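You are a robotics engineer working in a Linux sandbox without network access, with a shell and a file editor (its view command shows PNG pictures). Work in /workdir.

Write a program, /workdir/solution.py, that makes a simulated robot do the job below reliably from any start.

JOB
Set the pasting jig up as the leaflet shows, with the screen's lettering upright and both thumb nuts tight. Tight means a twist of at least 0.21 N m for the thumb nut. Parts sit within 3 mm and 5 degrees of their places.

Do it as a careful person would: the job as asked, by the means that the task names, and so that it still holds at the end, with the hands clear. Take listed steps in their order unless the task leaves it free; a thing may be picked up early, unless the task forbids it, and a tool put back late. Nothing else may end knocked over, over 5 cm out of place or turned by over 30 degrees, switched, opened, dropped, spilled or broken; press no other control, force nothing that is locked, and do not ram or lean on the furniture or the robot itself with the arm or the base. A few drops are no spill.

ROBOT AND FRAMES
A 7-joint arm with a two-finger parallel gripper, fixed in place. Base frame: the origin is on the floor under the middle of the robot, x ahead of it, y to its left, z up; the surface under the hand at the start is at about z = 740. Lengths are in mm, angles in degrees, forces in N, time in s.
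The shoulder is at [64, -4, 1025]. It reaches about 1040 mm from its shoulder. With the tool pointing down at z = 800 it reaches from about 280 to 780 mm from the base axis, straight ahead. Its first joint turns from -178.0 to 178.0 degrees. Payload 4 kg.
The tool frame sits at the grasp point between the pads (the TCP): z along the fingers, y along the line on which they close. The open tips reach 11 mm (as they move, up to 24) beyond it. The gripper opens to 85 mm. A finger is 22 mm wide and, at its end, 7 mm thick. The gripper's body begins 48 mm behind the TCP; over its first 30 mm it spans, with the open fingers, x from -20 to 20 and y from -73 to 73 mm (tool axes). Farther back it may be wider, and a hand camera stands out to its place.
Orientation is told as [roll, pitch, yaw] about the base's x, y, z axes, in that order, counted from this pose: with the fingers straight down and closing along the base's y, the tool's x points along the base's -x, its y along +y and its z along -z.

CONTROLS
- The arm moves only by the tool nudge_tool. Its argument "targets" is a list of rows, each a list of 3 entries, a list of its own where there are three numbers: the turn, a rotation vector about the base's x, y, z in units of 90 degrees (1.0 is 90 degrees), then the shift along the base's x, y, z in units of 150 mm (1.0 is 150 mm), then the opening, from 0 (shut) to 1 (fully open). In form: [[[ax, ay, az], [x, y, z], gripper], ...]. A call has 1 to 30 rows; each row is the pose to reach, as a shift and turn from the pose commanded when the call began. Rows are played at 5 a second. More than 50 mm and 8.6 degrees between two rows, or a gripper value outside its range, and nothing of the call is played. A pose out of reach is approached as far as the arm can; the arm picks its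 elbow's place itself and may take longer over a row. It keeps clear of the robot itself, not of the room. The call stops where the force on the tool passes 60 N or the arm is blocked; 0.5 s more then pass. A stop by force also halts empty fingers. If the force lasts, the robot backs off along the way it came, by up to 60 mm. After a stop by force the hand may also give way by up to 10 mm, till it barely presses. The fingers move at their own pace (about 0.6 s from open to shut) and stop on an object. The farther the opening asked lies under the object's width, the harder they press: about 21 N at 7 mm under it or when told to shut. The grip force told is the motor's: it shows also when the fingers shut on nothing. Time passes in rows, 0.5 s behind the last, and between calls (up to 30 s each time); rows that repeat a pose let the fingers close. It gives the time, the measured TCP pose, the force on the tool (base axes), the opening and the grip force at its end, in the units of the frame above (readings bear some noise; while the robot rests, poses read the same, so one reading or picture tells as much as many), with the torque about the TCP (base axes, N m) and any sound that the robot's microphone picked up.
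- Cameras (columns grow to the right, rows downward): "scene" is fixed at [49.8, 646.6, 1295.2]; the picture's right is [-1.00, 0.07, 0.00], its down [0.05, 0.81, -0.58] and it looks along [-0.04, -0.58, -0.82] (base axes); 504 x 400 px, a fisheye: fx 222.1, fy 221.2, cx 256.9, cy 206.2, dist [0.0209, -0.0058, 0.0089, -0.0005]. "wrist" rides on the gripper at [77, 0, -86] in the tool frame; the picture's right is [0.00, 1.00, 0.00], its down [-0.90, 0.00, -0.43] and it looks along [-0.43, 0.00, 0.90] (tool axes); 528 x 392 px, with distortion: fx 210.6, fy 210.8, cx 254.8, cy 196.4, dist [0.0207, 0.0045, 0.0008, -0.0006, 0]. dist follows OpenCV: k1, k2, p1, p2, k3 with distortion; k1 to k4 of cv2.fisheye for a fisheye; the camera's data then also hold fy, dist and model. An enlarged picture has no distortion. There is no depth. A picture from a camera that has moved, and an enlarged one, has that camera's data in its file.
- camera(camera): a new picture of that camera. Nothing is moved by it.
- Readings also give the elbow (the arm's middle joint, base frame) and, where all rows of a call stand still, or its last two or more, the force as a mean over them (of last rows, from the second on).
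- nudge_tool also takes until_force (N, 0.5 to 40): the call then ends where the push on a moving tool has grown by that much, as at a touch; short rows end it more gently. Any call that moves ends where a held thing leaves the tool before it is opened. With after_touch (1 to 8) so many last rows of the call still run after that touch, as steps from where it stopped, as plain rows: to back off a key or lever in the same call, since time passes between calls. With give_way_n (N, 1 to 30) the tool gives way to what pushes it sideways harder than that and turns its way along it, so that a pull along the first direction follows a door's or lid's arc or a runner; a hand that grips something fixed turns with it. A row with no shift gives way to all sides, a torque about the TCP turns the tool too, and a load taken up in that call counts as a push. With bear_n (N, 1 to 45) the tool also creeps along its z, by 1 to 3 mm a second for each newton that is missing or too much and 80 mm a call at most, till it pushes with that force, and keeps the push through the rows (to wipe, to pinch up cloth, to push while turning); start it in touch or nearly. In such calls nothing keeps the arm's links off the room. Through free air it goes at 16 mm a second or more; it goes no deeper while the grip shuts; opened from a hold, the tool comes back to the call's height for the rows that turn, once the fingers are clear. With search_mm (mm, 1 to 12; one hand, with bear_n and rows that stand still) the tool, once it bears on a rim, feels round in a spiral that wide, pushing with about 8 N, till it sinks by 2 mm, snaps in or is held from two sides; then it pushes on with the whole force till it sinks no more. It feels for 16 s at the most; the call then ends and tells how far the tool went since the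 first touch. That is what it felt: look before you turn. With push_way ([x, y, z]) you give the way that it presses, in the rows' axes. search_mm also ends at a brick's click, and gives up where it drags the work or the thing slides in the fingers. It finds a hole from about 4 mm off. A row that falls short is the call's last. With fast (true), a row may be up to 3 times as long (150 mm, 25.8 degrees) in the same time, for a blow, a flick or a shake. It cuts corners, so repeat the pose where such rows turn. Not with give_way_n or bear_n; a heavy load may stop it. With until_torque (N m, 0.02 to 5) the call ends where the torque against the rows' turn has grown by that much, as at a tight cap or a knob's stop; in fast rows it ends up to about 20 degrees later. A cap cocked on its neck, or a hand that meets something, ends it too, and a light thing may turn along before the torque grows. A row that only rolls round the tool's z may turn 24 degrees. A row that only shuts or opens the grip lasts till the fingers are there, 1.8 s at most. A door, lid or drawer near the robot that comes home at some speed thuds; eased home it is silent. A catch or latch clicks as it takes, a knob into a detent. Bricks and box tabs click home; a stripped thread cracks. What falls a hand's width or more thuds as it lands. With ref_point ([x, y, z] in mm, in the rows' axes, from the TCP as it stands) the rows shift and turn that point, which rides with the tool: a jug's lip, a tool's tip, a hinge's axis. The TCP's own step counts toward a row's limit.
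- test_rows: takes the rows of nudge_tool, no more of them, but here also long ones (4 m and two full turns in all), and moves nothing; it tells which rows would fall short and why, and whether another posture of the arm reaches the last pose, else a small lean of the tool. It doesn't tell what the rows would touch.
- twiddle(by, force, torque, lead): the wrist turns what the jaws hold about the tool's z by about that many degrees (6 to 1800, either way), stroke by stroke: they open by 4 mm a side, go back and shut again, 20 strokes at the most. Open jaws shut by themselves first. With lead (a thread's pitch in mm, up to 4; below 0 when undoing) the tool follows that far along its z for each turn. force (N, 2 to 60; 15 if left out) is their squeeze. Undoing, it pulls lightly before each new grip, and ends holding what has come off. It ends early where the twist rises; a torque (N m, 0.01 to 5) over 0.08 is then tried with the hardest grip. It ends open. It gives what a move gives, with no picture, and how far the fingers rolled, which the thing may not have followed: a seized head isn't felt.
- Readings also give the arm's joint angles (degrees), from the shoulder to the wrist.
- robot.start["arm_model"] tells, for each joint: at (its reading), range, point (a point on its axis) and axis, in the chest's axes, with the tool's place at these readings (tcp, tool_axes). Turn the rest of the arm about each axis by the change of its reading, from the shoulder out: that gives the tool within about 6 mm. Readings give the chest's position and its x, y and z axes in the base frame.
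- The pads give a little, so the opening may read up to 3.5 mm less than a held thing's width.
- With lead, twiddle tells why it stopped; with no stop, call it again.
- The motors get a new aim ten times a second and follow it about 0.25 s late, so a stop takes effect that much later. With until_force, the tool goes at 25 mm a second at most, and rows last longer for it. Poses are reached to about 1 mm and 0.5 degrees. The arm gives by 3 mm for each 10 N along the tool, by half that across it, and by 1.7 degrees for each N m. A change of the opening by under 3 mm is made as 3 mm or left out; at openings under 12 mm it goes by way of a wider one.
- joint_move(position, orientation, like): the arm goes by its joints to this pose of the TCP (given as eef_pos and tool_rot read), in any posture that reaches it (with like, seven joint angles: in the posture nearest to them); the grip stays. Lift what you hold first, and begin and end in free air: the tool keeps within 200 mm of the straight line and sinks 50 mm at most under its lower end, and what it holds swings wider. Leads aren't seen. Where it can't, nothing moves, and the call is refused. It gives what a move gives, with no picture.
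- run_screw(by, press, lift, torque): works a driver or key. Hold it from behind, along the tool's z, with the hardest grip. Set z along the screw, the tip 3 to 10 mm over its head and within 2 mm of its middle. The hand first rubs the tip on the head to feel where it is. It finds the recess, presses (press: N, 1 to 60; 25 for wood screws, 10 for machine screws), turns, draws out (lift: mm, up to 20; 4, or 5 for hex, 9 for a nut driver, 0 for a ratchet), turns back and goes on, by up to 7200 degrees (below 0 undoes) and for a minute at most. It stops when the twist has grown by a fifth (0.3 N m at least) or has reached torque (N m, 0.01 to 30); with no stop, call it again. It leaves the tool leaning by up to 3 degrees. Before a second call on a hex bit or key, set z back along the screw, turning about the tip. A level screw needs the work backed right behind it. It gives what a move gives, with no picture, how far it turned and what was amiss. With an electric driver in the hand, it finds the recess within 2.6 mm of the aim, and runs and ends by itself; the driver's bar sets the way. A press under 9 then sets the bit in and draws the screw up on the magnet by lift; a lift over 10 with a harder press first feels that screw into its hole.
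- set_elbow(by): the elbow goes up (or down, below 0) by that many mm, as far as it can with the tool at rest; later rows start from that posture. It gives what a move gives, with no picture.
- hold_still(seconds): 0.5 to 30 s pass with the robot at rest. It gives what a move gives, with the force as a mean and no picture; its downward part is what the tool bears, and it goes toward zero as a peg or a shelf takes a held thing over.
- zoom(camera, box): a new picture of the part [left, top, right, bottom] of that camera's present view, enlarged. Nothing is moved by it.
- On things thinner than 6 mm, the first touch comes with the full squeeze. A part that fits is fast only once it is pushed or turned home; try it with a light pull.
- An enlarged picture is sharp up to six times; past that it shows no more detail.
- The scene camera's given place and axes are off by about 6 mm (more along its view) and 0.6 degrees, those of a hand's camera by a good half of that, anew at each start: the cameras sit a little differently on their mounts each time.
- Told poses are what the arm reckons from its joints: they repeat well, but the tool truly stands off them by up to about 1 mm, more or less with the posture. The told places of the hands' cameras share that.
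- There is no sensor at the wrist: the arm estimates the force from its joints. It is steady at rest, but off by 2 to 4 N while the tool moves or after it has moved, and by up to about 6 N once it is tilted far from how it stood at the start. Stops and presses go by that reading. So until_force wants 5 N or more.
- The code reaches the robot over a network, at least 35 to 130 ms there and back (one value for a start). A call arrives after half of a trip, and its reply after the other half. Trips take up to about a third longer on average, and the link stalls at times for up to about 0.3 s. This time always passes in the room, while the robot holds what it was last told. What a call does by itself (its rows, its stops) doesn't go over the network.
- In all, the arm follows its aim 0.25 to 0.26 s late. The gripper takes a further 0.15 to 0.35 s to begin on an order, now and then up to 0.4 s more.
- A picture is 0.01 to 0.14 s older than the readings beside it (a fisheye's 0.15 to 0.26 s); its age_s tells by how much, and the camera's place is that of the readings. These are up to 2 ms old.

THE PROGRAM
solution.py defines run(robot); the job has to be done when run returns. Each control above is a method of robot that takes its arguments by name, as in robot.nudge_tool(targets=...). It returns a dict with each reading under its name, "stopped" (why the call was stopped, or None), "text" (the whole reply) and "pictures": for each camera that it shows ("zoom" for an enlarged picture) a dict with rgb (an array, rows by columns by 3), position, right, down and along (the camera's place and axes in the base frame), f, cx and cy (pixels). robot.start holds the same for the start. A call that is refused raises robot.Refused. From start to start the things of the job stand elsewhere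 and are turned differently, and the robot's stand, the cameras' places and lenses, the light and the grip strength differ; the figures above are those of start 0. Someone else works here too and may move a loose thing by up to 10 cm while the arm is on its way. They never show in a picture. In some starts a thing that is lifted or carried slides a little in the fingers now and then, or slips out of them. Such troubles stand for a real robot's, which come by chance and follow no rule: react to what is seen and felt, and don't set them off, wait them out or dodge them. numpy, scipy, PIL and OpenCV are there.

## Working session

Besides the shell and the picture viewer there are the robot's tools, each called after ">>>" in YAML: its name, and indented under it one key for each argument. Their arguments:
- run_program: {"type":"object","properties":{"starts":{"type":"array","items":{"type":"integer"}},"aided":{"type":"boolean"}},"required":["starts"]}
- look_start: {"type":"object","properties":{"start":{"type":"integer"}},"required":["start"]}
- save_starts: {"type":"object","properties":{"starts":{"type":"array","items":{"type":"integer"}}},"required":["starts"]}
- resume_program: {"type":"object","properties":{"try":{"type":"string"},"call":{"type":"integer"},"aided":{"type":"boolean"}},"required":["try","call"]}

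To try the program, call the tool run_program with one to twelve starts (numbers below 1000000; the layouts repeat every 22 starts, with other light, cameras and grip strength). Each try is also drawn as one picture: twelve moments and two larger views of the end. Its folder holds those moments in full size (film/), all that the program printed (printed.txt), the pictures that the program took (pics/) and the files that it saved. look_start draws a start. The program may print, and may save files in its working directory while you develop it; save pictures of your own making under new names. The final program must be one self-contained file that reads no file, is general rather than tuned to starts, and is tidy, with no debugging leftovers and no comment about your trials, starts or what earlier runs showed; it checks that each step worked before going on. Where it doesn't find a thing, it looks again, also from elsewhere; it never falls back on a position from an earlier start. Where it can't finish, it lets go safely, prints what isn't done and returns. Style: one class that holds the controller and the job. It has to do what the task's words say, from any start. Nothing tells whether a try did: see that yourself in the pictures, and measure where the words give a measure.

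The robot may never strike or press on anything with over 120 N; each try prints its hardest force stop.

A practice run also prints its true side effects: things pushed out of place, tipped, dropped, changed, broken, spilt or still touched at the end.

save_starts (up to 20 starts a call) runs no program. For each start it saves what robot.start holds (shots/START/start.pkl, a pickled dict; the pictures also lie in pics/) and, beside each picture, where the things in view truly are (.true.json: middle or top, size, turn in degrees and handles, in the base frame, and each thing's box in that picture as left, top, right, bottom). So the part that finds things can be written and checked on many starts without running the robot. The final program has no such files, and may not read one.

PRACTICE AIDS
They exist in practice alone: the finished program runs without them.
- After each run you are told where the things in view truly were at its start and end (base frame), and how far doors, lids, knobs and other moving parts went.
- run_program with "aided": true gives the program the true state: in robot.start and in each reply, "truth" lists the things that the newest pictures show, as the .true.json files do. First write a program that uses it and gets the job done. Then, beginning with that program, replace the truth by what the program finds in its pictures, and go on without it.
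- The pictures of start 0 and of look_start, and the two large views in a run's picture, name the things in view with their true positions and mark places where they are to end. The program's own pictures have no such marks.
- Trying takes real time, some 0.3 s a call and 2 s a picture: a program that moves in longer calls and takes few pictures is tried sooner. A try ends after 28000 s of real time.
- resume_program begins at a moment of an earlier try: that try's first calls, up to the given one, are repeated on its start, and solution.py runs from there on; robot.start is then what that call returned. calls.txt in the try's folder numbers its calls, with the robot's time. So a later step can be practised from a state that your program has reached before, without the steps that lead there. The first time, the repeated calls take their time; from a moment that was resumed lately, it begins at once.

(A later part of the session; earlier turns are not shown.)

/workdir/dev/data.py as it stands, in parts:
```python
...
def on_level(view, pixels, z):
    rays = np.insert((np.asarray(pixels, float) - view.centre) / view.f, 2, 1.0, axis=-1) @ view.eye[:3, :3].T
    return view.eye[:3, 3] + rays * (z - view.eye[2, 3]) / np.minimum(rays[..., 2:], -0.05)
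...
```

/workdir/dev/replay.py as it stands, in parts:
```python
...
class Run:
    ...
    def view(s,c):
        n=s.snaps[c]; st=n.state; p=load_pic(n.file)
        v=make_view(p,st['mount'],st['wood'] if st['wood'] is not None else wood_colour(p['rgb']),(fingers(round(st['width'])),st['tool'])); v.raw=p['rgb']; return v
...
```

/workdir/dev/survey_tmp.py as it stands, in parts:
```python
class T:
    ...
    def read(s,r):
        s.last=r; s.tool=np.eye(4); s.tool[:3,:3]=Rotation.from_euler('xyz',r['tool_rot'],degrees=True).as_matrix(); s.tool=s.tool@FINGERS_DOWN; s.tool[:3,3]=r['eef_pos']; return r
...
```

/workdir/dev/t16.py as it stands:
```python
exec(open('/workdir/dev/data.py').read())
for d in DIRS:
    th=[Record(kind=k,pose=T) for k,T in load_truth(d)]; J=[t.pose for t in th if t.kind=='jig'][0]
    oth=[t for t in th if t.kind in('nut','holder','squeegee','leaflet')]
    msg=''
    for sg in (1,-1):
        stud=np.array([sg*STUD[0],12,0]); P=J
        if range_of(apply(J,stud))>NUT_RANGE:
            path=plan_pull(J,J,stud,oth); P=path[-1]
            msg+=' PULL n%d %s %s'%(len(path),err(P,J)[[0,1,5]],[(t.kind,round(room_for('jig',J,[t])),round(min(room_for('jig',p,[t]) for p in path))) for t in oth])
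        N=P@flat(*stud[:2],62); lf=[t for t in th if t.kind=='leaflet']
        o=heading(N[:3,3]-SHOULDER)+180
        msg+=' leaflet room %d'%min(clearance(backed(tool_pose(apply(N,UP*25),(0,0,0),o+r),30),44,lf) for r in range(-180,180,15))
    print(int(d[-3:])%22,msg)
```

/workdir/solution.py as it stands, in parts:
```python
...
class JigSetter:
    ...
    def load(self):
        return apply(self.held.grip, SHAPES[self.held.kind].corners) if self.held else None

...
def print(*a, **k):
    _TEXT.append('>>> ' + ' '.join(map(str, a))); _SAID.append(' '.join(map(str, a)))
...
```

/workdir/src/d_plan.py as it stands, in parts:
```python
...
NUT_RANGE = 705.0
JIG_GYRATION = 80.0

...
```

View /workdir/view/t.png

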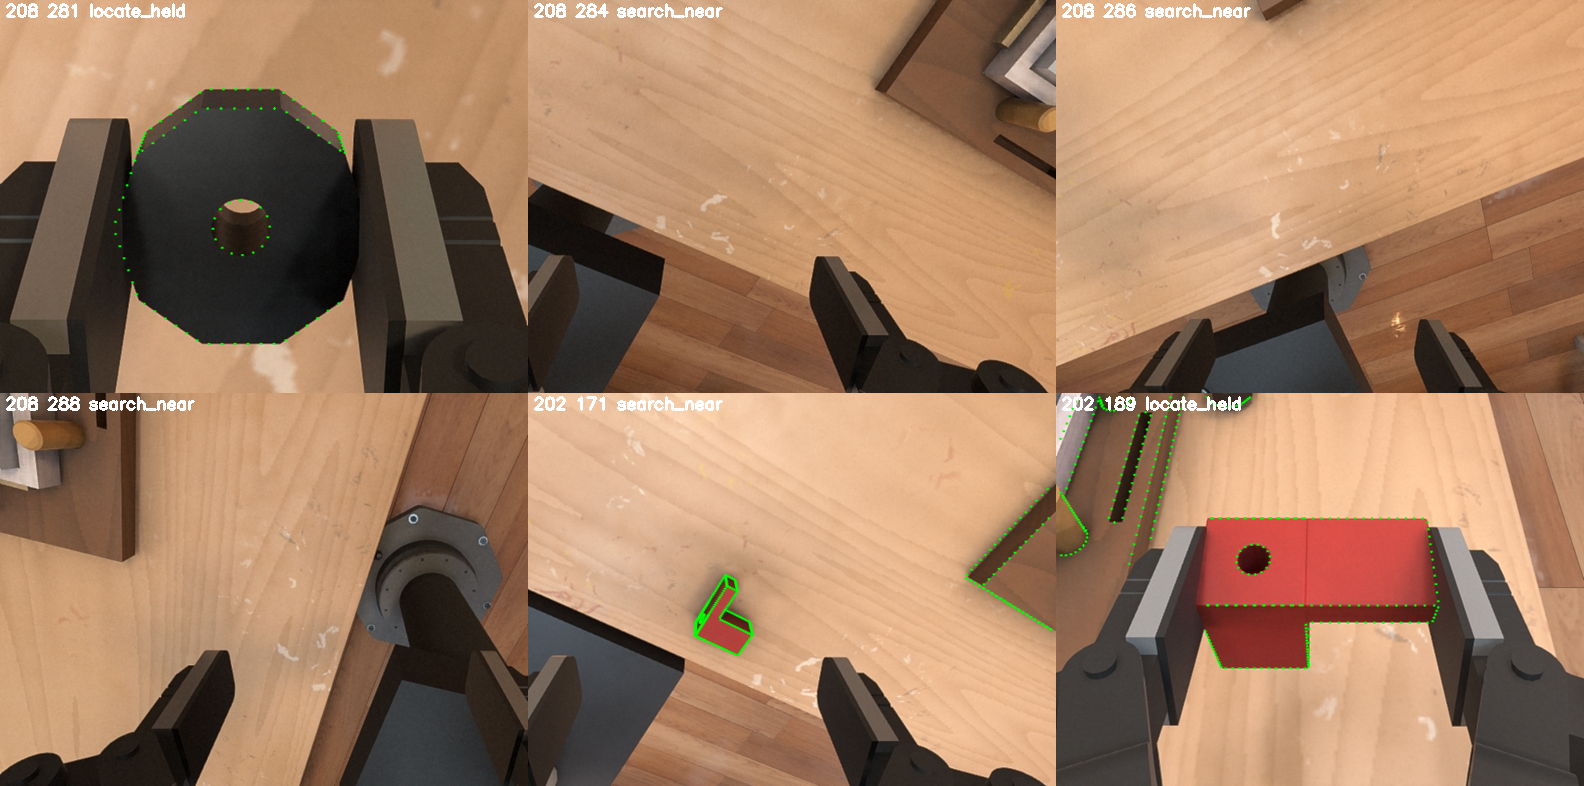

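```bash
cd /workdir && export OMP_NUM_THREADS=1 && sed -n '/PLAN squeegee/,$p' runs/023_start204/trace.txt | grep -v "  jig" | cut -c1-200; echo; sed -n '/PLAN screen/,/grasped/p' runs/023_start206/trace.txt | cut -c1-200; echo; grep -h -B4 -A1 DRAWN runs/023*/trace.txt | cut -c1-150; grep -h "rolled" runs/023_start20[34]/trace.txt | cut -c1-150; grep -h "SEATED squeegee" runs/023*/trace.txt
```

```text
[369  888] PLAN squeegee direct cost 123 w 70 tilt 75 roll 57/36
[372  895]   part squeegee True [-0.36  0.7  -0.15 -0.02 -0.05 -0.11] 0.98/0.86/0.72 0.98/0.86/0.72
[376  901]  grasped 69.9 26.9
[381  912]   held [ 2.64  1.22  0.29 -0.2   2.39  0.38] 0.89/0.79/0.91 0.94/0.82/0.89
[387  919]   held [-0.05 -0.2  -0.24  0.44 -0.1   0.34] 0.86/0.61/0.89 0.88/0.61/0.89
[390  923]    ~ stopped in row 14: TOUCH F [-0.1, 1.8, -0.4] w 69.9
[390  923]   lower False from [-0.76  0.31 17.72 -0.06  0.72  0.34] to [-0.7   0.72  2.41  0.43  0.13  0.01]
[395  929]   held [-0.31 -0.2  -0.03 -0.11 -0.05 -0.04] 0.94/0.76/0.89 0.94/0.76/0.89
[400  935]   held [-2.06 -0.01 -0.82 -0.52 -3.39 -0.63] 0.90/0.66/0.89 0.98/0.53/0.91
[404  937]   held [2.69 0.36 0.8  0.64 3.59 0.73] 0.83/0.53/0.91 0.95/0.60/0.89
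[409  939]   held [-0.18 -0.21 -0.23  0.03 -0.05  0.08] 0.87/0.47/0.89 0.87/0.47/0.89
[412  943]    ~ stopped in row 14: TOUCH F [-0.4, 0.3, 0.1] w 69.9
[412  943]   lower False from [-0.41 -0.06 17.39  0.   -0.1   0.03] to [0.25 0.34 2.03 0.46 0.18 0.08]
[413  944]  inserted squeegee [0.22 0.77 1.86]
[426  960]    failed inspect 0.97/0.44/0.33 0.83/0.64/0.66
>>> the squeegee does not sit in its place
[432  965] near [360. 498. 774.] [('squeegee', [359.0, 497.0, 775.0], 4)] missing []
[432  965] search [('squeegee', [359.0, 497.0, 775.0], 4)] missing []
[432  965] PLAN squeegee direct cost 3 w 9 tilt 4 roll -71/-72
[434  977]   part squeegee True [ 0.14 -0.65 -0.5  -0.13  0.06  0.2 ] 1.00/0.52/0.85 0.88/0.56/0.83
[438  983]  grasped 8.7 26.9
[442  988]   held [-2.31 -0.68  0.08 -0.14 -0.88  0.55] 0.92/0.62/0.84 0.97/0.66/0.83
[448  995]   held [ 0.85 -0.16 -0.51  0.07 -0.01 -0.22] 0.94/0.35/0.83 0.94/0.35/0.83
[451  999]   lower True from [-0.25 -0.25 18.66 -0.16  0.15  0.44] to [-0.36  0.89  0.07  0.25  0.16  0.35]
[451  999]  inserted squeegee [-0.36  0.89  0.07]
[463 1010]    failed inspect 0.91/0.46/0.31 0.93/0.43/0.71
>>> the squeegee does not sit in its place
[469 1017] near [360. 498. 774.] [('squeegee', [360.0, 496.0, 774.0], 10)] missing []
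[469 1017] search [('squeegee', [360.0, 496.0, 774.0], 10)] missing []
[469 1017] PLAN squeegee direct cost 6 w 9 tilt 10 roll -70/-72
[472 1030]   part squeegee True [-0.11 -0.29  0.08 -0.18  0.08 -0.03] 1.00/0.57/0.84 1.00/0.57/0.84
[475 1035]  grasped 8.7 27.2
[479 1040]   held [-1.26 -0.74  0.85 -0.28 -0.55  0.5 ] 0.88/0.65/0.84 0.96/0.72/0.83
[485 1047]   held [ 0.03 -0.63 -0.67  0.36 -0.4  -0.16] 0.96/0.31/0.83 0.96/0.31/0.83
[488 1051]   lower True from [-0.62 -0.44 18.51  0.09  0.4   0.19] to [-0.32  1.23  0.32  0.26  0.67  0.19]
[488 1051]  inserted squeegee [-0.32  1.23  0.32]
[493 1056]  SEATED squeegee [-0.46  0.04 -0.  ] 2.3 1.00/0.52
[496 1059]  SEATED left thumb nut [-0.09 -0.5  -1.05] 1.2 0.96/0.78
[499 1061]  SEATED right thumb nut [-0.02 -0.32 -0.87] 0.9 0.98/0.84
[502 1062]  SEATED right stop peg [ 0.35 -0.31  0.56] 0.8 1.00/0.48
[505 1064]  SEATED left stop peg [-0.08  0.05  0.72] 0.7 1.00/0.44
[508 1066]  SEATED squeegee [-0.19  0.24  0.06] 2.5 0.84/0.62

[128  176] PLAN screen direct cost 20 w 7 tilt 0 roll -14/113
[132  182]   part screen True [-0.14 -0.73 -0.35  0.08  0.01  0.04] 0.86/0.77/0.85 0.87/0.77/0.85
[138  192]    failed grasp 0.86/0.77/0.85 0.87/0.77/0.85
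>>> the fingers did not get round the screen
[145  200] near [388. 409. 754.] [('screen', [454.0, 407.0, 754.0], 0)] missing []
[145  200] search [('screen', [454.0, 407.0, 754.0], 0)] missing []
[145  200] PLAN screen direct cost 20 w 7 tilt 0 roll -9/113
[148  205]   part screen True [-0.02 -0.37 -0.67  0.13  0.06 -0.06] 0.87/0.81/0.87 0.87/0.81/0.87
[152  211]  grasped 6.8 22.8

[210  308]  grasped 22.1 36.8
[212  310]   jig True [ 0.28 -5.59 -0.27  0.03  0.02  2.83] 0.99/0.40/0.25
[219  318]   jig True [-0.43 -0.09  0.01 -0.01 -0.02 -0.03] 0.88/0.52/0.33
[219  318]  SEATED right toe clamp [-0.08 -0.67 -0.49] 1.1 0.91/0.96
[219  318]  DRAWN [ -9.66 -16.64  -0.29   0.02  -0.01  -7.21]
[219  318] PLAN right thumb nut direct cost 20 w 28 tilt 0 roll -39/-46
--
[209  310]  grasped 21.9 27.0
[212  315]   jig True [-1.26 -8.    0.34  0.06  0.04  5.73] 0.96/0.72/0.23
[220  323]   jig True [-1.03 -1.38 -0.49 -0.12 -0.17  0.23] 0.91/0.55/0.25
[220  323]  SEATED right toe clamp [ 0.07 -0.66 -0.65] 1.1 0.93/0.95
[220  323]  DRAWN [-25.62 -32.82  -0.12  -0.04  -0.13 -14.53]
[220  323] PLAN right thumb nut direct cost 17 w 28 tilt 0 roll -28/58
--
[226  321]  grasped 22.1 22.5
[228  322]   jig True [ 0.23 -2.59 -0.2   0.01  0.01  0.93] 0.90/0.15/0.27
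[234  328]   jig True [-0.06 -0.01 -0.1   0.02 -0.11  0.05] 0.96/0.35/0.34
[234  328]  SEATED right toe clamp [-0.04 -0.73 -0.54] 1.9 0.91/0.93
[234  328]  DRAWN [-0.93 -3.8  -0.21  0.03 -0.1  -1.51]
[234  328] PLAN right thumb nut direct cost 18 w 28 tilt 0 roll -27/-44
[248  424]    ~ fingers rolled: 900.0 | strokes: 6 F [1.1, 2.6, 0.3] w 41.6
[260  505]    ~ fingers rolled: 900.0 | strokes: 6 F [1.2, 4.3, 0.3] w 41.6
[269  558]    ~ fingers rolled: 370.0 | strokes: 5 | stopped: the twist at the wrist rose to the torque asked for F [-0.2, 3.8, -1.1] w 41.6
[280  582]    ~ fingers rolled: 1.0 | strokes: 2 | stopped: the twist at the wrist rose to the torque asked for F [2.1, 1.9, -0.7] w 43.7
[330  722]    ~ fingers rolled: 900.0 | strokes: 6 F [3.0, 2.1, 0.8] w 42.4
[340  800]    ~ fingers rolled: 900.0 | strokes: 6 F [3.1, 3.9, 0.2] w 42.8
[349  845]    ~ fingers rolled: 342.0 | strokes: 4 | stopped: the twist at the wrist rose to the torque asked for F [-0.9, 2.7, 0.1] w 43.7
[360  871]    ~ fingers rolled: 2.0 | strokes: 2 | stopped: the twist at the wrist rose to the torque asked for F [1.0, 2.2, -0.8] w 41.6
[249  422]    ~ fingers rolled: 900.0 | strokes: 6 F [-1.3, -0.7, -0.5] w 42.9
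[259  500]    ~ fingers rolled: 900.0 | strokes: 6 F [-1.5, 1.3, -0.8] w 41.7
[269  553]    ~ fingers rolled: 371.0 | strokes: 5 | stopped: the twist at the wrist rose to the torque asked for F [-1.9, 0.3, 0.5] w 42.0
[280  578]    ~ fingers rolled: 17.0 | strokes: 2 | stopped: the twist at the wrist rose to the torque asked for F [-0.4, -0.3, 0.0] w 44.1
[333  729]    ~ fingers rolled: 900.0 | strokes: 6 F [-1.0, 0.7, -0.9] w 43.5
[342  805]    ~ fingers rolled: 900.0 | strokes: 6 F [-0.9, -1.5, 0.1] w 42.0
[353  858]    ~ fingers rolled: 342.0 | strokes: 5 | stopped: the twist at the wrist rose to the torque asked for F [-0.8, 0.3, -0.2] w 41.7
[364  884]    ~ fingers rolled: 1.0 | strokes: 2 | stopped: the twist at the wrist rose to the torque asked for F [-1.6, -0.3, 0.2] w 41.7
[394  916]  SEATED squeegee [-0.91  0.32 -0.28] 2.3 1.00/0.52
[398  921]  SEATED squeegee [-0.46 -0.04 -0.2 ] 2.5 0.98/0.48
[493 1056]  SEATED squeegee [-0.46  0.04 -0.  ] 2.3 1.00/0.52
[508 1066]  SEATED squeegee [-0.19  0.24  0.06] 2.5 0.84/0.62
[426  937]  SEATED squeegee [-1.08  0.01 -0.14] 1.2 0.89/0.42
[430  942]  SEATED squeegee [-1.14  1.26  0.08] 1.9 0.93/0.35
[359  845]  SEATED squeegee [ 0.28  0.03 -0.07] 0.3 0.99/0.80
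[363  850]  SEATED squeegee [ 0.21 -2.28  0.05] 2.5 1.00/0.77
```

```bash
cd /workdir && export OMP_NUM_THREADS=1 && python3 - <<'EOF'
exec(open('/workdir/dev/replay.py').read())
r=Run('023_start208')
v=r.view(288); print(on_level(v,[(1487-1056,575-393)],10)); v=r.view(286); print(on_level(v,[(1310-1056,275)],10))
# elbow deviation statistics
for d in sorted(glob.glob('runs/023*')):
    E=np.array([e for e in pickle.load(open(d+'/elbow.pkl','rb')) if len(e)>11])
    dev=np.linalg.norm(E[:,2:5]-E[:,5:8],axis=1)
    print(d[-3:],'dev',np.percentile(dev,[50,90,100]).round(),'min elbow z',E[:,4].min(),'J1',E[:,11].min(),E[:,11].max(),'J3',E[:,13].min(),E[:,13].max(),'J7',E[:,17].min(),E[:,17].max(),'slow',[(int(e[0]),round(e[1])) for e in E if 11<e[1]<25][:8])
EOF
grep -rh -A6 "test_rows" runs/0*/printed.txt | head -20; grep -l "test_rows" runs/*/solution.py
```

```text
[[ 31.02 -19.85  10.  ]]
[[  3.08 -48.92  10.  ]]
202 dev [ 88. 120. 123.] min elbow z 1184.9 J1 15.6 111.0 J3 -37.9 38.8 J7 -175.7 102.3 slow [(30, 17), (50, 14), (176, 19)]
203 dev [16. 50. 77.] min elbow z 1148.9 J1 37.0 97.3 J3 -26.2 34.5 J7 -148.1 136.8 slow [(30, 18), (62, 13), (280, 12), (360, 12)]
204 dev [ 31.  89. 206.] min elbow z 947.0 J1 12.5 94.7 J3 -81.5 68.3 J7 -146.7 175.2 slow [(30, 18), (50, 12), (91, 18), (280, 13), (320, 17), (364, 12), (433, 11), (470, 12)]
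206 dev [24. 54. 84.] min elbow z 1174.9 J1 44.8 96.0 J3 -29.7 38.4 J7 -145.5 127.4 slow [(30, 18), (50, 13), (295, 12), (360, 12)]
208 dev [ 35.  86. 206.] min elbow z 1132.0 J1 -11.4 97.8 J3 -57.7 37.6 J7 -146.6 125.4 slow [(30, 20), (52, 14), (266, 12), (289, 23), (311, 16), (333, 18), (382, 22), (404, 21)]
210 dev [ 40. 119. 170.] min elbow z 1146.0 J1 -89.8 -8.0 J3 -54.1 49.2 J7 -135.4 158.3 slow [(30, 17), (50, 17), (246, 14), (322, 12)]
runs/007_start21/solution.py
```

```bash
cd /workdir && export OMP_NUM_THREADS=1 && grep -n "test_rows" runs/007_start21/solution.py | cut -c1-250; head -c 1200 runs/007_start21/printed.txt; echo; sed -n '/DRAWN/,$p' runs/023_start204/trace.txt | grep "  jig" | awk '{print}' | cut -c1-80 | awk -F'[][]' '{split($4,a," "); if (a[1]^2+a[2]^2>0.8) print}'; sed -i 's/^JIG_GYRATION = 80.0/JIG_GYRATION = 115.0/' src/d_plan.py; python3 dev/t16.py | cut -c1-200; python3 - <<'EOF'
import cv2,numpy as np
ims=[cv2.imread(f'runs/023_start{s}/pics/000_scene.png') for s in (202,203,210)]
cv2.imwrite('view/t.png',np.hstack(ims))
EOF
```

```text
65:    print(robot.test_rows(targets=[[[0,0,0],[3,3,0],1],[[0,0,1],[0,0,0],1]]))
x t 7.3 [482.3, 362.6, 960.2] [0.1, 0.1, 119.7] F [-1.7, 1.4, 0.1] T [-0.3, -0.13, -0.15] w 85.3 0.0 j [66.0, 44.1, 52.3, 70.3, -33.7, 80.9, -77.3] None
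x t 9.5 [477.2, 386.4, 909.5] [0.2, -0.1, 170.0] F [-0.9, 1.2, -0.6] T [-0.08, -0.13, -0.06] w 85.3 0.0 j [62.3, 45.3, 39.1, 71.8, -28.0, 72.5, -33.3] None
x t 11.8 [495.3, 416.5, 979.8] [-0.1, -0.2, -134.9] F [-1.4, 1.9, 0.5] T [-0.32, -0.26, -0.22] w 85.3 0.1 j [54.9, 45.0, 27.4, 54.0, -19.1, 84.9, 12.2] None
x t 13.2 [452.5, 374.4, 880.0] [-0.1, -0.1, -134.9] F [-0.7, -0.3, -0.1] T [-0.03, -0.09, -0.12] w 85.3 0.0 j [57.7, 41.4, 25.4, 80.7, -18.8, 62.2, 16.0] None
x t 15.3 [465.2, 398.7, 909.7] [0.2, -0.2, -79.9] F [-0.3, 1.9, 0.0] T [-0.36, 0.12, 0.02] w 85.3 0.0 j [50.9, 41.5, 12.2, 71.6, -8.4, 67.7, 61.6] None
x t 17.6 [441.1, 404.1, 960.3] [0.1, -0.1, -29.8] F [0.6, 2.4, -1.1] T [-0.29, 0.03, 0.0] w 85.3 0.1 j [46.7, 37.1, 0.2, 69.6, -0.1, 73.2, 103.8] None
t: 17.6
eef_pos: [441.1, 404.1, 960.3]
tool_rot: [0.1, -0.1, -29.8]
ft_force: [0.6, 2.4, -1.1]
wrist_torque: [-0.29, 0.03, 0.0]
gripper_width: 85.3
finger_force: 0.1
joint angles: [46.7, 37.1, 0.2, 69.6, -0.1, 73.2, 103.8]
elbow: [238.0, 181.0, 1359.8]
joints allow a turn
[327  659]   jig True [-2.7  -3.3  -0.13  0.    0.06  1.39] 0.95/0.70/0.60
[383  912]   jig True [-0.38  1.81 -0.09  0.37 -0.1  -0.  ] 0.81/0.64/0.30
12  leaflet room 95 leaflet room 95
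13  leaflet room 95 leaflet room 95
14  leaflet room 95 leaflet room 95
15  leaflet room 95 leaflet room 95
16  PULL n7 [-7.96 -9.52 -3.89] [('squeegee', 51, 51), ('nut', 105, 98), ('nut', 55, 55), ('holder', 41, 41), ('leaflet', 82, 82)] leaflet room 95 leaflet room 95
17  PULL n9 [ -8.36 -13.02  -5.47] [('squeegee', 46, 46), ('nut', 154, 153), ('nut', 143, 143), ('leaflet', 50, 50), ('holder', 35, 35)] leaflet room 95 leaflet room 95
18  leaflet room 95 leaflet room 95
19  leaflet room 95 leaflet room 95
20  leaflet room 95 leaflet room 95
21  leaflet room 95 leaflet room 95
0  leaflet room 95 leaflet room 95
1  leaflet room 95 leaflet room 95
2  leaflet room 83 leaflet room 95
3  leaflet room 95 leaflet room 95
4  PULL n7 [-16.42  -5.25  -1.54] [('squeegee', 57, 57), ('nut', 16, 8), ('nut', 145, 145), ('leaflet', 49, 49), ('holder', 47, 47)] leaflet room 95 leaflet room 95
5  PULL n13 [ -8.96 -19.8   -8.56] [('squeegee', 69, 68), ('nut', 158, 149), ('nut', 68, 68), ('leaflet', 85, 85), ('holder', 56, 54)] leaflet room 95 leaflet room 95
6  PULL n23 [-18.64 -35.33 -15.65] [('squeegee', 79, 79), ('nut', 133, 133), ('nut', 87, 29), ('leaflet', 44, 44), ('holder', 69, 69)] leaflet room 95 leaflet room 95
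7  leaflet room 91 leaflet room 95
8  PULL n4 [-0.33 -5.06 -2.22] [('squeegee', 39, 38), ('nut', 148, 144), ('nut', 74, 74), ('holder', 26, 26), ('leaflet', 77, 77)] leaflet room 95 leaflet room 95
9  leaflet room 95 leaflet room 95
10  leaflet room 95 leaflet room 95
11  leaflet room 95 leaflet room 95
```

View /workdir/view/t.png

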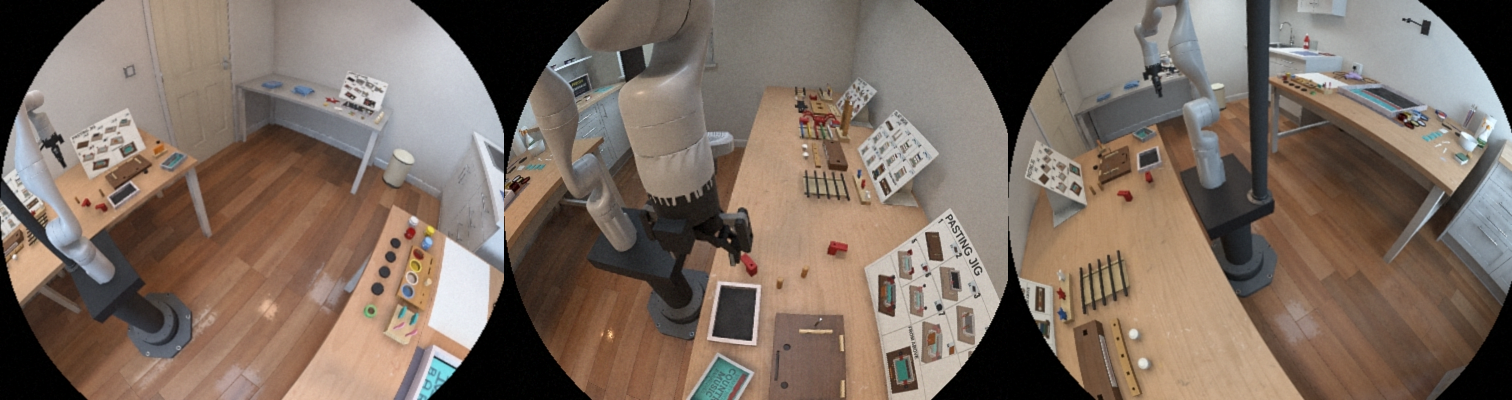

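```bash
cd /workdir && ls && wc -l src/*.py && cat build.sh && cat src/a_geom.py src/b_shapes.py
```

```text
build.sh
dev
pics
runs
shots
solution.py
src
start0
view
  148 src/a_geom.py
  147 src/b_shapes.py
  395 src/c_vision.py
  219 src/d_plan.py
  569 src/e_robot.py
 1478 total
#!/bin/sh
cd /workdir
if [ "$1" = final ]; then cat src/*.py > solution.py; else cat src/*.py dev/trace.py > solution.py; fi
python3 -c "import runpy; runpy.run_path('solution.py')" && wc -l solution.py
"""Sets the pasting jig up as its leaflet shows.

Order of work: chalkboard, stop pegs, screen, toe clamps, thumb nuts, squeegee.
Every part is found by fitting a solid model of it to pictures of the wrist camera.
Lengths are in mm, angles in degrees, poses are 4 x 4 matrices in the base frame.
"""
import functools
import itertools
from types import SimpleNamespace as Record

import cv2
import numpy as np
from scipy.spatial import ConvexHull
from scipy.spatial.transform import Rotation

BENCH = 740.0
UP = np.array([0.0, 0.0, 1.0])


# ---------------------------------------------------------------------------- geometry

def unit(v):
    v = np.asarray(v, float)
    return v / np.maximum(np.linalg.norm(v, axis=-1, keepdims=True), 1e-9)


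def wrap(angle):
    return (angle + 180.0) % 360.0 - 180.0


def heading(v):
    return np.degrees(np.arctan2(v[1], v[0]))


def pose(position=(0, 0, 0), turn=(0, 0, 0)):
    """A pose from a position and a rotation vector."""
    out = np.eye(4)
    out[:3, :3] = cv2.Rodrigues(np.radians(np.asarray(turn, float)))[0]
    out[:3, 3] = position
    return out


def flat(x=0.0, y=0.0, z=0.0, yaw=0.0):
    return pose((x, y, z), (0, 0, yaw))


def frame(x, y, z, position):
    out = np.eye(4)
    out[:3] = np.column_stack([x, y, z, position])
    return out


def inverse(a):
    out = np.eye(4)
    out[:3, :3] = a[:3, :3].T
    out[:3, 3] = -a[:3, :3].T @ a[:3, 3]
    return out


def apply(a, points):
    return np.asarray(points, float) @ a[:3, :3].T + a[:3, 3]


def shifted(a, by):
    return pose(by) @ a


def squared(a):
    """The pose with its axes made square again, which rounding undoes."""
    return pose(a[:3, 3], turn_between(np.eye(4), a))


def levelled(a):
    """The pose set flat on the bench."""
    return flat(a[0, 3], a[1, 3], BENCH, heading(a[:3, 0]))


def turn_between(a, b):
    """The rotation vector that turns pose a into pose b."""
    return Rotation.from_matrix(b[:3, :3] @ a[:3, :3].T).as_rotvec(degrees=True)


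def angle_between(u, v):
    return float(np.degrees(np.arccos(np.clip(unit(u) @ unit(v), -1, 1))))


# ---------------------------------------------------------------------------- the arm's build

SHOULDER = np.array([60.0, 0.0, 1025.0])
UPPER_ARM, FOREARM, HAND_LENGTH = 420.8, 314.4, 309.5
FINGERS_DOWN = np.diag([-1.0, 1.0, -1.0, 1.0])
FULL_OPENING = 85.0
REACH = 720.0
CAMERA = np.array([77.0, 0.0, -86.0])
SIGHT = unit([-0.09, 0.0, 1.0])


def wrist_of(tool):
    return tool[:3, 3] - HAND_LENGTH * tool[:3, 2]


def lean_of(direction):
    """The rotation vector that swings fingers pointing down to this direction."""
    return unit(np.cross(-UP, direction)) * angle_between(-UP, direction)


def tool_pose(position, lean, yaw):
    return pose(position, lean) @ flat(yaw=yaw) @ FINGERS_DOWN


def posture(tool):
    """Lean, yaw and roll of a tool pose; roll 0 is the middle of the last joint's range."""
    lean = lean_of(tool[:3, 2])
    outward = heading(wrist_of(tool) - SHOULDER) + 180.0
    roll = wrap(heading(-(pose(turn=-lean) @ tool)[:3, 0]) - outward)
    return lean, outward + roll, roll


def fingertip(opening):
    """How far the tips reach beyond the TCP at this opening."""
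    return np.sqrt(57.15 ** 2 - (opening / 2 - 5.3) ** 2) - 33.0


def elbow_of(wrist):
    """Where the raised elbow stands for this place of the wrist."""
    span = np.linalg.norm(wrist - SHOULDER)
    way = unit(wrist - SHOULDER)
    along = (span ** 2 + UPPER_ARM ** 2 - FOREARM ** 2) / (2 * span)
    rise = np.sqrt(max(UPPER_ARM ** 2 - along ** 2, 0.0))
    return SHOULDER + along * way + rise * unit(UP - way[2] * way)


def reachable(tool, reach=REACH, roll=150.0):
    wrist = wrist_of(tool)
    return (300.0 < np.linalg.norm(wrist - SHOULDER) < reach
            and np.linalg.norm((wrist - SHOULDER)[:2]) > 170.0
            and angle_between(wrist - elbow_of(wrist), tool[:3, 2]) < 108.0
            and abs(posture(tool)[2]) < roll)


def viewpoints(point, distance, roll=0.0):
    """Tool poses from which the wrist camera sees the point above the fingers, steepest first."""
    outward = unit((point - SHOULDER) * [1, 1, 0])
    for lean in (0, 8, -8, 16, -16, 24, 32, 40, 48, 56, 64):
        tool = tool_pose((0, 0, 0), np.cross(-UP, outward) * lean, heading(outward) + 180 + roll)
        tool[:3, 3] = point - tool[:3, :3] @ (CAMERA + SIGHT * distance)
        if reachable(tool, REACH - 20.0):
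            yield tool


# ---------------------------------------------------------------------------- solid models

def box(x, y, z):
    return np.array(list(itertools.product(x, y, z)), float)


def rounded(x, y, z, radius):
    ways = unit([way for way in itertools.product((-1, 0, 1), repeat=3) if any(way)])
    core = box(*((low + radius, high - radius) for low, high in (x, y, z)))
    return np.vstack([corner + radius * ways[(ways * (corner - core.mean(axis=0)) >= 0).all(axis=1)] for corner in core])


def ring(radius, z, x=0.0, y=0.0, sides=32):
    turn = np.linspace(0, 2 * np.pi, sides, endpoint=False)
    return np.column_stack([x + radius * np.cos(turn), y + radius * np.sin(turn), np.full(sides, z)])


def outline(x, y, z):
    return np.array([[-x, y[0], z], [x, y[0], z], [x, y[1], z], [-x, y[1], z]], float)


def both_sides(corners, colour):
    return [(corners, colour), (corners * [-1, 1, 1], colour)]


def tray(outer, wall, height, floor, colour, floor_colour):
    (x, y), top = np.divide(outer, 2), (0, height)
    return [*both_sides(box((x - wall, x), (-y, y), top), colour),
            (box((-x, x), (y - wall, y), top), colour), (box((-x, x), (-y, wall - y), top), colour),
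            (box((wall - x, x - wall), (wall - y, y - wall), (0, floor)), floor_colour)]


def bulk(solids):
    """Convex solids, each given by its corners, as planes for tests of distance and sight."""
    planes = [np.unique(ConvexHull(corners).equations.round(5), axis=0) for corners in solids]
    corners = np.vstack(solids)
    centre = (corners.min(axis=0) + corners.max(axis=0)) / 2
    return Record(planes=np.vstack(planes), firsts=np.cumsum([0] + [len(p) for p in planes[:-1]]),
                  corners=corners, centre=centre, radius=np.linalg.norm(corners - centre, axis=1).max())


def distance_to(shape, points):
    """Distance of points from a shape, negative inside and a little short round its corners."""
    over = points @ shape.planes[:, :3].T + shape.planes[:, 3]
    return np.maximum.reduceat(over, shape.firsts, axis=1).min(axis=1)


def spaced(a, b, step):
    count = max(1, round(np.linalg.norm(b - a) / step))
    return a + (b - a) * (np.arange(count)[:, None] + 0.5) / count


def model(solids, openings=(), step=3.0):
    """A shape with samples of its edges (place, way, two normals) and of its coloured skin.

    Solids are pairs of corners and colour; openings are the outlines of holes.
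    """
    shape = bulk([corners for corners, _ in solids])
    edges, skin = [], {}
    scatter = np.random.default_rng(0)
    for corners, colour in solids:
        hull = ConvexHull(corners)
        for i, facet in enumerate(hull.simplices):
            normal, (a, b, c) = hull.equations[i, :3], corners[facet]
            area = np.linalg.norm(np.cross(b - a, c - a)) / 2
            points = scatter.dirichlet([1, 1, 1], int(area / step ** 2 + scatter.random())) @ [a, b, c]
            skin.setdefault(colour, []).extend(points[distance_to(shape, points + 0.2 * normal) > 0])
            for j in hull.neighbors[i]:
                other = hull.equations[j, :3]
                if j > i and normal @ other < 0.999 and colour != "paste":
                    a, b = corners[np.intersect1d(facet, hull.simplices[j])]
                    edges.extend([*p, *unit(b - a), *normal, *other] for p in spaced(a, b, step))
    edges = np.array(edges)
    point, way, first, second = np.split(edges, 4, axis=1)
    across = unit(second - first), unit(second + first)
    filled = sum(distance_to(shape, point + 0.1 * side * axis) < 0 for axis in across for side in (-1, 1))
    holes = [[*p, *unit(b - a), *UP, *-UP] for loop in openings
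             for a, b in zip(loop, np.roll(loop, 1, axis=0)) for p in spaced(a, b, step)]
    shape.edges = np.vstack([edges[filled % 2 == 1], *holes])
    shape.skin = {colour: scatter.permutation(points) for colour, points in skin.items()}
    return shape


@functools.lru_cache(maxsize=None)
def fingers(opening):
    """The fingers and palm in tool axes, as far as they hide things from the wrist camera."""
    tip, half = fingertip(opening), opening / 2
    pad = np.vstack([box((-11.5, 11.5), (half, half + 7.5), [tip]), box((-12, 12), (half, half + 15), [tip - 40])])
    link = np.vstack([box((-15, 15), (half + 6, half + 24), [tip - 36]),
                      box((-21, 21), (0.6 * half, half + 36), (-58, -80))])
    return bulk([pad, link, pad * [1, -1, 1], link * [1, -1, 1], box((-30, 30), (-45, 45), (-70, -140))])


def resting(kind, down):
    """The pose of a thing that lies over the origin with this direction of its own pointing down."""
    lean = lean_of(unit(down)) if down[2] < 1 else (180, 0, 0)
    place = pose(turn=np.negative(lean)) @ pose(-SHAPES[kind].centre)
    return shifted(place, -UP * apply(place, SHAPES[kind].corners)[:, 2].min())


STUD, HOLE, SLOT_Y, NEST_Y, PLATE = (101.65, 12.0), (45.1, -54.3), -73.15, 12.0, 20.0
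SQUEEGEE = [(box((-35, 35), (-2.5, 2.5), (0, 44.6)), "orange"),
            (rounded((-35, 35), (-4.5, 4.5), (42.8, 56), 1.8), "orange")]
HOLDER, HOLDER_FLOOR = (box((-45, 45), (-22, 22), (0, 19)), "pale"), 5.0

SHAPES = {
    "jig": model(
        [(box((-130, 130), (-85, 85), (0, PLATE)), "brown"),
         *both_sides(np.vstack([box((80.7, 88.9), (-28, 52), (PLATE, 25.5)),
                                box((83.2, 88.9), (-28, 52), [28])]), "pale"),
         *both_sides(np.vstack([box((35, 75.2), (70.2, 78.4), (PLATE, 25.5)),
                                box((35, 75.2), (72.7, 78.4), [28])]), "pale"),
         *both_sides(np.vstack([ring(2.8, PLATE, *STUD, 12), ring(3.0, 73, *STUD, 12),
                                ring(2.0, 74, *STUD, 12)]), "steel")],
        [ring(8.3, PLATE, *HOLE, 24), ring(8.3, PLATE, -HOLE[0], HOLE[1], 24),
         outline(35.8, (SLOT_Y - 3.3, SLOT_Y + 3.3), PLATE)], step=5.0),
    "chalkboard": model(tray((160, 115), 10, 20, 4, "white", "black"), step=5.0),
    "screen": model([*tray((138.6, 93.6), 7, 28, 2, "grey", "teal"),
                     (box((-52, 52), (27, 33), (1, 2.5)), "paste")], step=5.0),
    "peg": model([(np.vstack([ring(6.6, 0), ring(8, 1.5), ring(8, 48.5), ring(6.6, 50)]), "tan")],
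                 [ring(6.6, 0), ring(6.6, 50)], step=2.0),
    "clamp": model([(box((-11.9, 12), (-11, 11), (0, 42)), "red"), (box((-11.9, 41), (-11, 11), (32.4, 42)), "red")],
                   [ring(3.9, 42, sides=16), ring(3.9, 0, sides=16)], step=2.0),
    "nut": model([(np.vstack([ring(14.58, 4.9, sides=10), ring(14.58, 16, sides=10)]), "soot"),
                  (np.vstack([ring(8, 0), ring(8, 6)]), "soot")],
                 [ring(3.3, 16, sides=16), ring(3.3, 0, sides=16)], step=1.5),
    "squeegee": model(SQUEEGEE, step=2.5),
    "holder": model([HOLDER], step=4.0),
    "squeegee in its holder": model([HOLDER, *((c + UP * HOLDER_FLOOR, colour) for c, colour in SQUEEGEE)]),
    "leaflet": model([(np.vstack([box((-210, 210), (-95, 98), [0]), box((-210, 210), [52], [265])]), "white")],
                     step=14.0),
}

# For each kind: the colour that gives it away and the height at which that shows, the turn after
# which it looks the same when upright, and the other sides on which it can come to lie.
LOOKS = {
    "jig": ("brown", 20, 360, []),
    "chalkboard": ("black", 4, 180, []),
    "screen": ("teal", 2, 360, []),
    "peg": ("tan", 20, 1, [(1, 0, 0)]),
    "clamp": ("red", 25, 360, [(0, 1, 0), (0, -1, 0), (-1, 0, 0), (32, 0, -28.7), (0, 0, 1)]),
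    "nut": ("soot", 10, 36, [(0, 1, 0), (0, 0, 1)]),
    "squeegee": ("orange", 10, 180, [(0, 44, -2)]),
    "squeegee in its holder": ("orange", 40, 180, []),
}
```

```bash
cd /workdir && cat src/d_plan.py
```

```text
# ---------------------------------------------------------------------------- planning

def round_grips(z, width, period):
    return [((0, 0, z), flat(yaw=yaw)[:3, 0], width, 0) for yaw in range(0, 180, period)]


def wall_grips(x, y, z, wall):
    return [((side * x, 0, z), (1, 0, 0), wall, 12) for side in (1, -1)] + \
           [((0, side * y, z), (0, 1, 0), wall, 0) for side in (1, -1)]


# A point that the pads must cover, the line on which they close, the width there, and a penalty.
GRIPS = {
    "chalkboard": wall_grips(75, 52.5, 15, 10),
    "screen": wall_grips(65.8, 43.3, 23.5, 7),
    "peg": round_grips(44, 16, 15) + [((0, 0, 34), (0, 1, 0), 16, 0), ((0, 0, 25), (0, 0, 1), 50, 30)],
    "clamp": [((0, 0, 32), (0, 1, 0), 22, 0), ((14.35, 0, 37), (1, 0, 0), 52.7, 25),
              ((0, 0, 18), (1, 0, 0), 24, 20), ((0, 0, 21), (0, 0, 1), 42, 20)],
    "nut": round_grips(10.5, 28, 36) + [((0, 0, 8), (0, 0, 1), 16, 20)],
    "squeegee": [((0, 0, 50), (0, 1, 0), 9, 0), ((0, 0, 50), (1, 0, 0), 70, 25)],
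}
CARRY_HEIGHT = BENCH + 90.0
STAND_OFF = 45.0
NUT_RANGE = 705.0
JIG_GYRATION = 115.0


@functools.lru_cache(maxsize=None)
def hand_balls(opening):
    """Fingers, gripper, camera and wrist as points with radii, in tool axes."""
    tip, half = fingertip(opening), opening / 2
    side = [(x, half + out * (7 + back / 5), tip - back, 0)
            for x in np.linspace(-11, 11, 5) for out in (0, 0.5, 1) for back in (0, 5, 10, 16, 24, 32, 40)]
    side += [(x, half + out, z, 14) for x in (-6, 6) for out, z in ((14, tip - 52), (20, -66))] + [(0, 28, -72, 24)]
    core = [(0, 0, -70, 22), (0, 0, -105, 38), (0, 0, -140, 38), (82, 0, -97, 32)]
    core += [(0, 0, z, 47) for z in (-190, -230, -270, -310)]
    return np.vstack([side, np.multiply(side, [1, -1, 1, 1]), core])


def clearance(tool, opening, things):
    """The least room between hand or forearm and the bench or any of the things."""
    balls, wrist = hand_balls(round(opening)), wrist_of(tool)
    forearm = wrist + np.outer([0.3, 0.6], elbow_of(wrist) - wrist)
    room = gap_to(things, np.vstack([apply(tool, balls[:, :3]), forearm]))
    return float((room - [*balls[:, 3], 55, 55]).min())


def backed(tool, by):
    return tool @ pose((0, 0, -by))


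def lifted(tool, opening, load=None):
    """The pose straight above in which hand and load, given by its corners, pass over all parts."""
    balls = hand_balls(round(opening))
    lowest = (apply(tool, balls[:, :3])[:, 2] - balls[:, 3]).min()
    if load is not None:
        lowest = min(lowest, apply(tool, load)[:, 2].min())
    return shifted(tool, UP * max(0.0, CARRY_HEIGHT - lowest))


def between(a, b, step, turn=8.0):
    """Poses from a to b, rolling the way that keeps the last joint in its range."""
    (lean_a, yaw_a, roll_a), (lean_b, yaw_b, roll_b) = posture(a), posture(b)
    yaw_b = yaw_a + roll_b - roll_a + wrap(yaw_b - roll_b - yaw_a + roll_a)
    shift = b[:3, 3] - a[:3, 3]
    count = 1 + int(max(np.linalg.norm(shift) / step, (abs(yaw_b - yaw_a) + np.linalg.norm(lean_b - lean_a)) / turn))
    return [tool_pose(a[:3, 3] + shift * t, lean_a + (lean_b - lean_a) * t, yaw_a + (yaw_b - yaw_a) * t)
            for t in np.arange(1, count + 1) / count]


def route(start, goal, opening, things, load=None):
    """Poses that lead up, across and down, drawn in toward the robot where something is in the way."""
    choices = []
    for inward, rise in ((0, 0), (70, 0), (150, 0), (70, 100), (150, 200), (250, 100)):
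        ends = [lifted(end, opening, load) for end in (start, goal)]
        stops = [shifted(end, unit((SHOULDER - end[:3, 3]) * [1, 1, 0]) * inward + UP * rise) for end in ends]
        stops = [start, ends[0], *stops, ends[1], goal]
        legs = [between(a, b, 40.0) if np.abs(a - b).max() > 1e-3 else [] for a, b in zip(stops, stops[1:])]
        across = sum(legs[1:4], [])
        room = min([clearance(p, opening, things) for p in across] + [12.0])
        if load is not None:
            room = min([gap_to(things, apply(p, load)).min() + 4 for p in across] + [room])
        choices.append((room - 8 * (not all(reachable(p, REACH + 10, 178) for p in across)), sum(legs, [])))
        if choices[-1][0] >= 12:
            break
    return max(choices, key=lambda choice: choice[0])[1]


def strain(tool):
    """A penalty for tilt, roll and stretch; infinite out of reach."""
    tilt = angle_between(tool[:3, 2], -UP)
    if tilt > 76 or not reachable(tool, REACH + 7):
        return np.inf
    stretch = np.linalg.norm(wrist_of(tool) - SHOULDER)
    return 0.5 * tilt + max(0, abs(posture(tool)[2]) - 60) ** 2 / 250 + max(0, stretch - 680) ** 2 / 70


def alike(kind, place):
    """The poses, turned about its own z, in which a thing is just the same."""
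    return [place @ flat(yaw=yaw) for yaw in range(0, 360, max(15, LOOKS[kind][2]))]


def plan_grasp(thing, goals, others, straight=False):
    """The least strained way to take a thing and set it down in one of the goal poses, or None.

    With straight, the tool has to lie along the thing's axis.
    """
    shape, kind = SHAPES[thing.kind], thing.kind
    starts = [thing.pose]
    if kind == "peg":
        starts.append(thing.pose @ pose((0, 0, 2 * shape.centre[2]), (0, 180, 0)))
    options = []
    for start, (point, axis, width, penalty), flip in itertools.product(starts, GRIPS[kind], (1, -1)):
        closing = flip * np.array(axis, float)
        ahead = -UP if abs(closing[2]) < 0.5 else np.array([1.0, 0.0, 0.0])
        for swing in [0] if straight else range(0, 360, 5):
            grip = frame(np.cross(closing, ahead), closing, ahead, point) @ pose(turn=(0, swing, 0))
            tool = grip @ pose((0, 0, 6 - fingertip(width)))
            overhead = max(0.0, 28 - angle_between(apply(tool, CAMERA) - shape.centre, UP))
            cost = penalty + (4 if kind == "squeegee" else 1) * overhead + strain(start @ tool)
            if np.isfinite(cost) and not (straight and abs(closing[2]) > 0.5):
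                options += [(cost + strain(goal @ tool), start, goal, grip, width) for goal in goals]
    best = None
    for cost, start, goal, grip, width in sorted(options, key=lambda option: option[0])[:600]:
        if not np.isfinite(cost) or (best and cost > best.cost):
            break
        for sink, aside, gap in itertools.product((12, 9, 6.5, 5, 3.5), [0] if straight else (0, 6, -6), (7, 4)):
            total = cost + 12 - sink + abs(aside) + 2 * (7 - gap)
            if best and total >= best.cost:
                continue
            tool, opening = grip @ pose((aside, 0, sink - fingertip(width))), min(width + 2 * gap, FULL_OPENING)
            load = apply(inverse(tool), shape.corners)
            room = min(grasp_room(kind, place, tool, width, opening, others) for place in (start, goal))
            total += 3 * max(0.0, 4 - room)
            if room > 1.2 and (not best or total < best.cost) and all(
                    reachable(p, REACH + 8, 160) for place in (start, goal)
                    for p in (place @ tool, lifted(place @ tool, width, load), backed(place @ tool, STAND_OFF))):
                best = Record(cost=total, thing=thing, turned=inverse(thing.pose) @ start, tool=tool, goal=goal,
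                              width=width, opening=opening)
    return best


def grasp_room(kind, place, tool, width, opening, others):
    """The least room that the hand has while it comes to a thing, shuts and lifts."""
    itself, at = Record(kind=kind, pose=place), place @ tool
    room = min(clearance(at, width, others), clearance(at @ pose((0, 0, fingertip(width) - fingertip(opening))),
                                                       opening, [*others, itself]))
    for back in (15, 30, STAND_OFF):
        if room > 1.2:
            room = min(room, clearance(backed(at, back), opening, [*others, itself]),
                       clearance(shifted(at, UP * 1.5 * back), width, others))
    return room


def room_for(kind, place, others):
    """The least distance between a thing in this pose and the others."""
    shape = SHAPES[kind]
    body = apply(place, np.vstack([shape.edges[:, :3], *(points[:150] for points in shape.skin.values())]))
    return min((distance_to(SHAPES[t.kind], apply(inverse(t.pose), body)).min() for t in others), default=np.inf)


def plan_staging(thing, spots, others):
    """A plan that sets a thing down on a free spot of the bench, upright or else so that it can be stood up next."""
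    def places(spot, down):
        every = [flat(*spot, BENCH, yaw) @ resting(thing.kind, down) for yaw in range(0, 360, 30)]
        return [place for place in every if room_for(thing.kind, place, others) > 20]

    for down, spot in itertools.product([-UP, *LOOKS[thing.kind][3][:2]], spots):
        upright, goals = places(spot, -UP), places(spot, down)
        if down[2] > -1:
            goals = [goal for goal in goals if plan_grasp(Record(kind=thing.kind, pose=goal), upright, others)]
        plan = plan_grasp(thing, goals, others)
        if plan and misplaced(thing.kind, thing.pose, plan.goal) > 20:
            return plan
    return None


def range_of(point):
    return np.linalg.norm((point - SHOULDER)[:2])


def plan_pull(jig, home, stud, others):
    """Poses through which the jig slides when one stud is pulled into reach of the upright hand.

    Of the ways to pull, the one is taken that keeps the jig nearest its home and off other things.
    """
    choices = []
    for aside in range(-60, 61, 10):
        path = [jig]
        while range_of(apply(path[-1], stud)) > NUT_RANGE - 5:
            arm = path[-1][:3, :3] @ stud
            pull = 3 * flat(yaw=aside)[:3, :3] @ unit((SHOULDER - apply(path[-1], stud)) * [1, 1, 0])
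            turn = np.cross(arm, pull)[2] / (arm[:2] @ arm[:2] + JIG_GYRATION ** 2)
            path.append(flat(*(path[-1][:3, 3] + pull - turn * np.cross(UP, arm)),
                             heading(path[-1][:3, 0]) + np.degrees(turn)))
        strayed = max(np.linalg.norm((path[-1] - home)[:2, 3]) / 50, abs(turn_between(home, path[-1])[2]) / 30)
        crowded = max(0.0, 8 - min(room_for("jig", place, others) for place in path[::-3]))
        choices.append((strayed + 10 * max(0.0, strayed - 0.85) + 0.05 * crowded, path))
    return min(choices, key=lambda choice: choice[0])[1]


def twisting_grip(nut, others):
    """The tool pose along a nut's axis that leaves the hand the most room for its strokes."""
    position = apply(nut, UP * (fingertip(28) + 3.0))
    outward = heading(position - SHOULDER) + 180

    def room(roll):
        return min(20.0, *(clearance(backed(tool_pose(position, (0, 0, 0), outward + roll + stroke), 30), 44, others)
                           for stroke in range(-150, 151, 30)))

    return tool_pose(position, (0, 0, 0), outward + max((30, 0, 60, -30, 90, -60, 120), key=room))


def misplaced(kind, place, seat):
    """How far the farthest corner of a thing is from where it should be; for round things, their axis."""
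    points = np.array([(0, 0, 0), 2 * SHAPES[kind].centre]) if kind in ("peg", "nut") else SHAPES[kind].corners
    return np.linalg.norm(apply(place, points) - apply(seat, points), axis=1).max()
```

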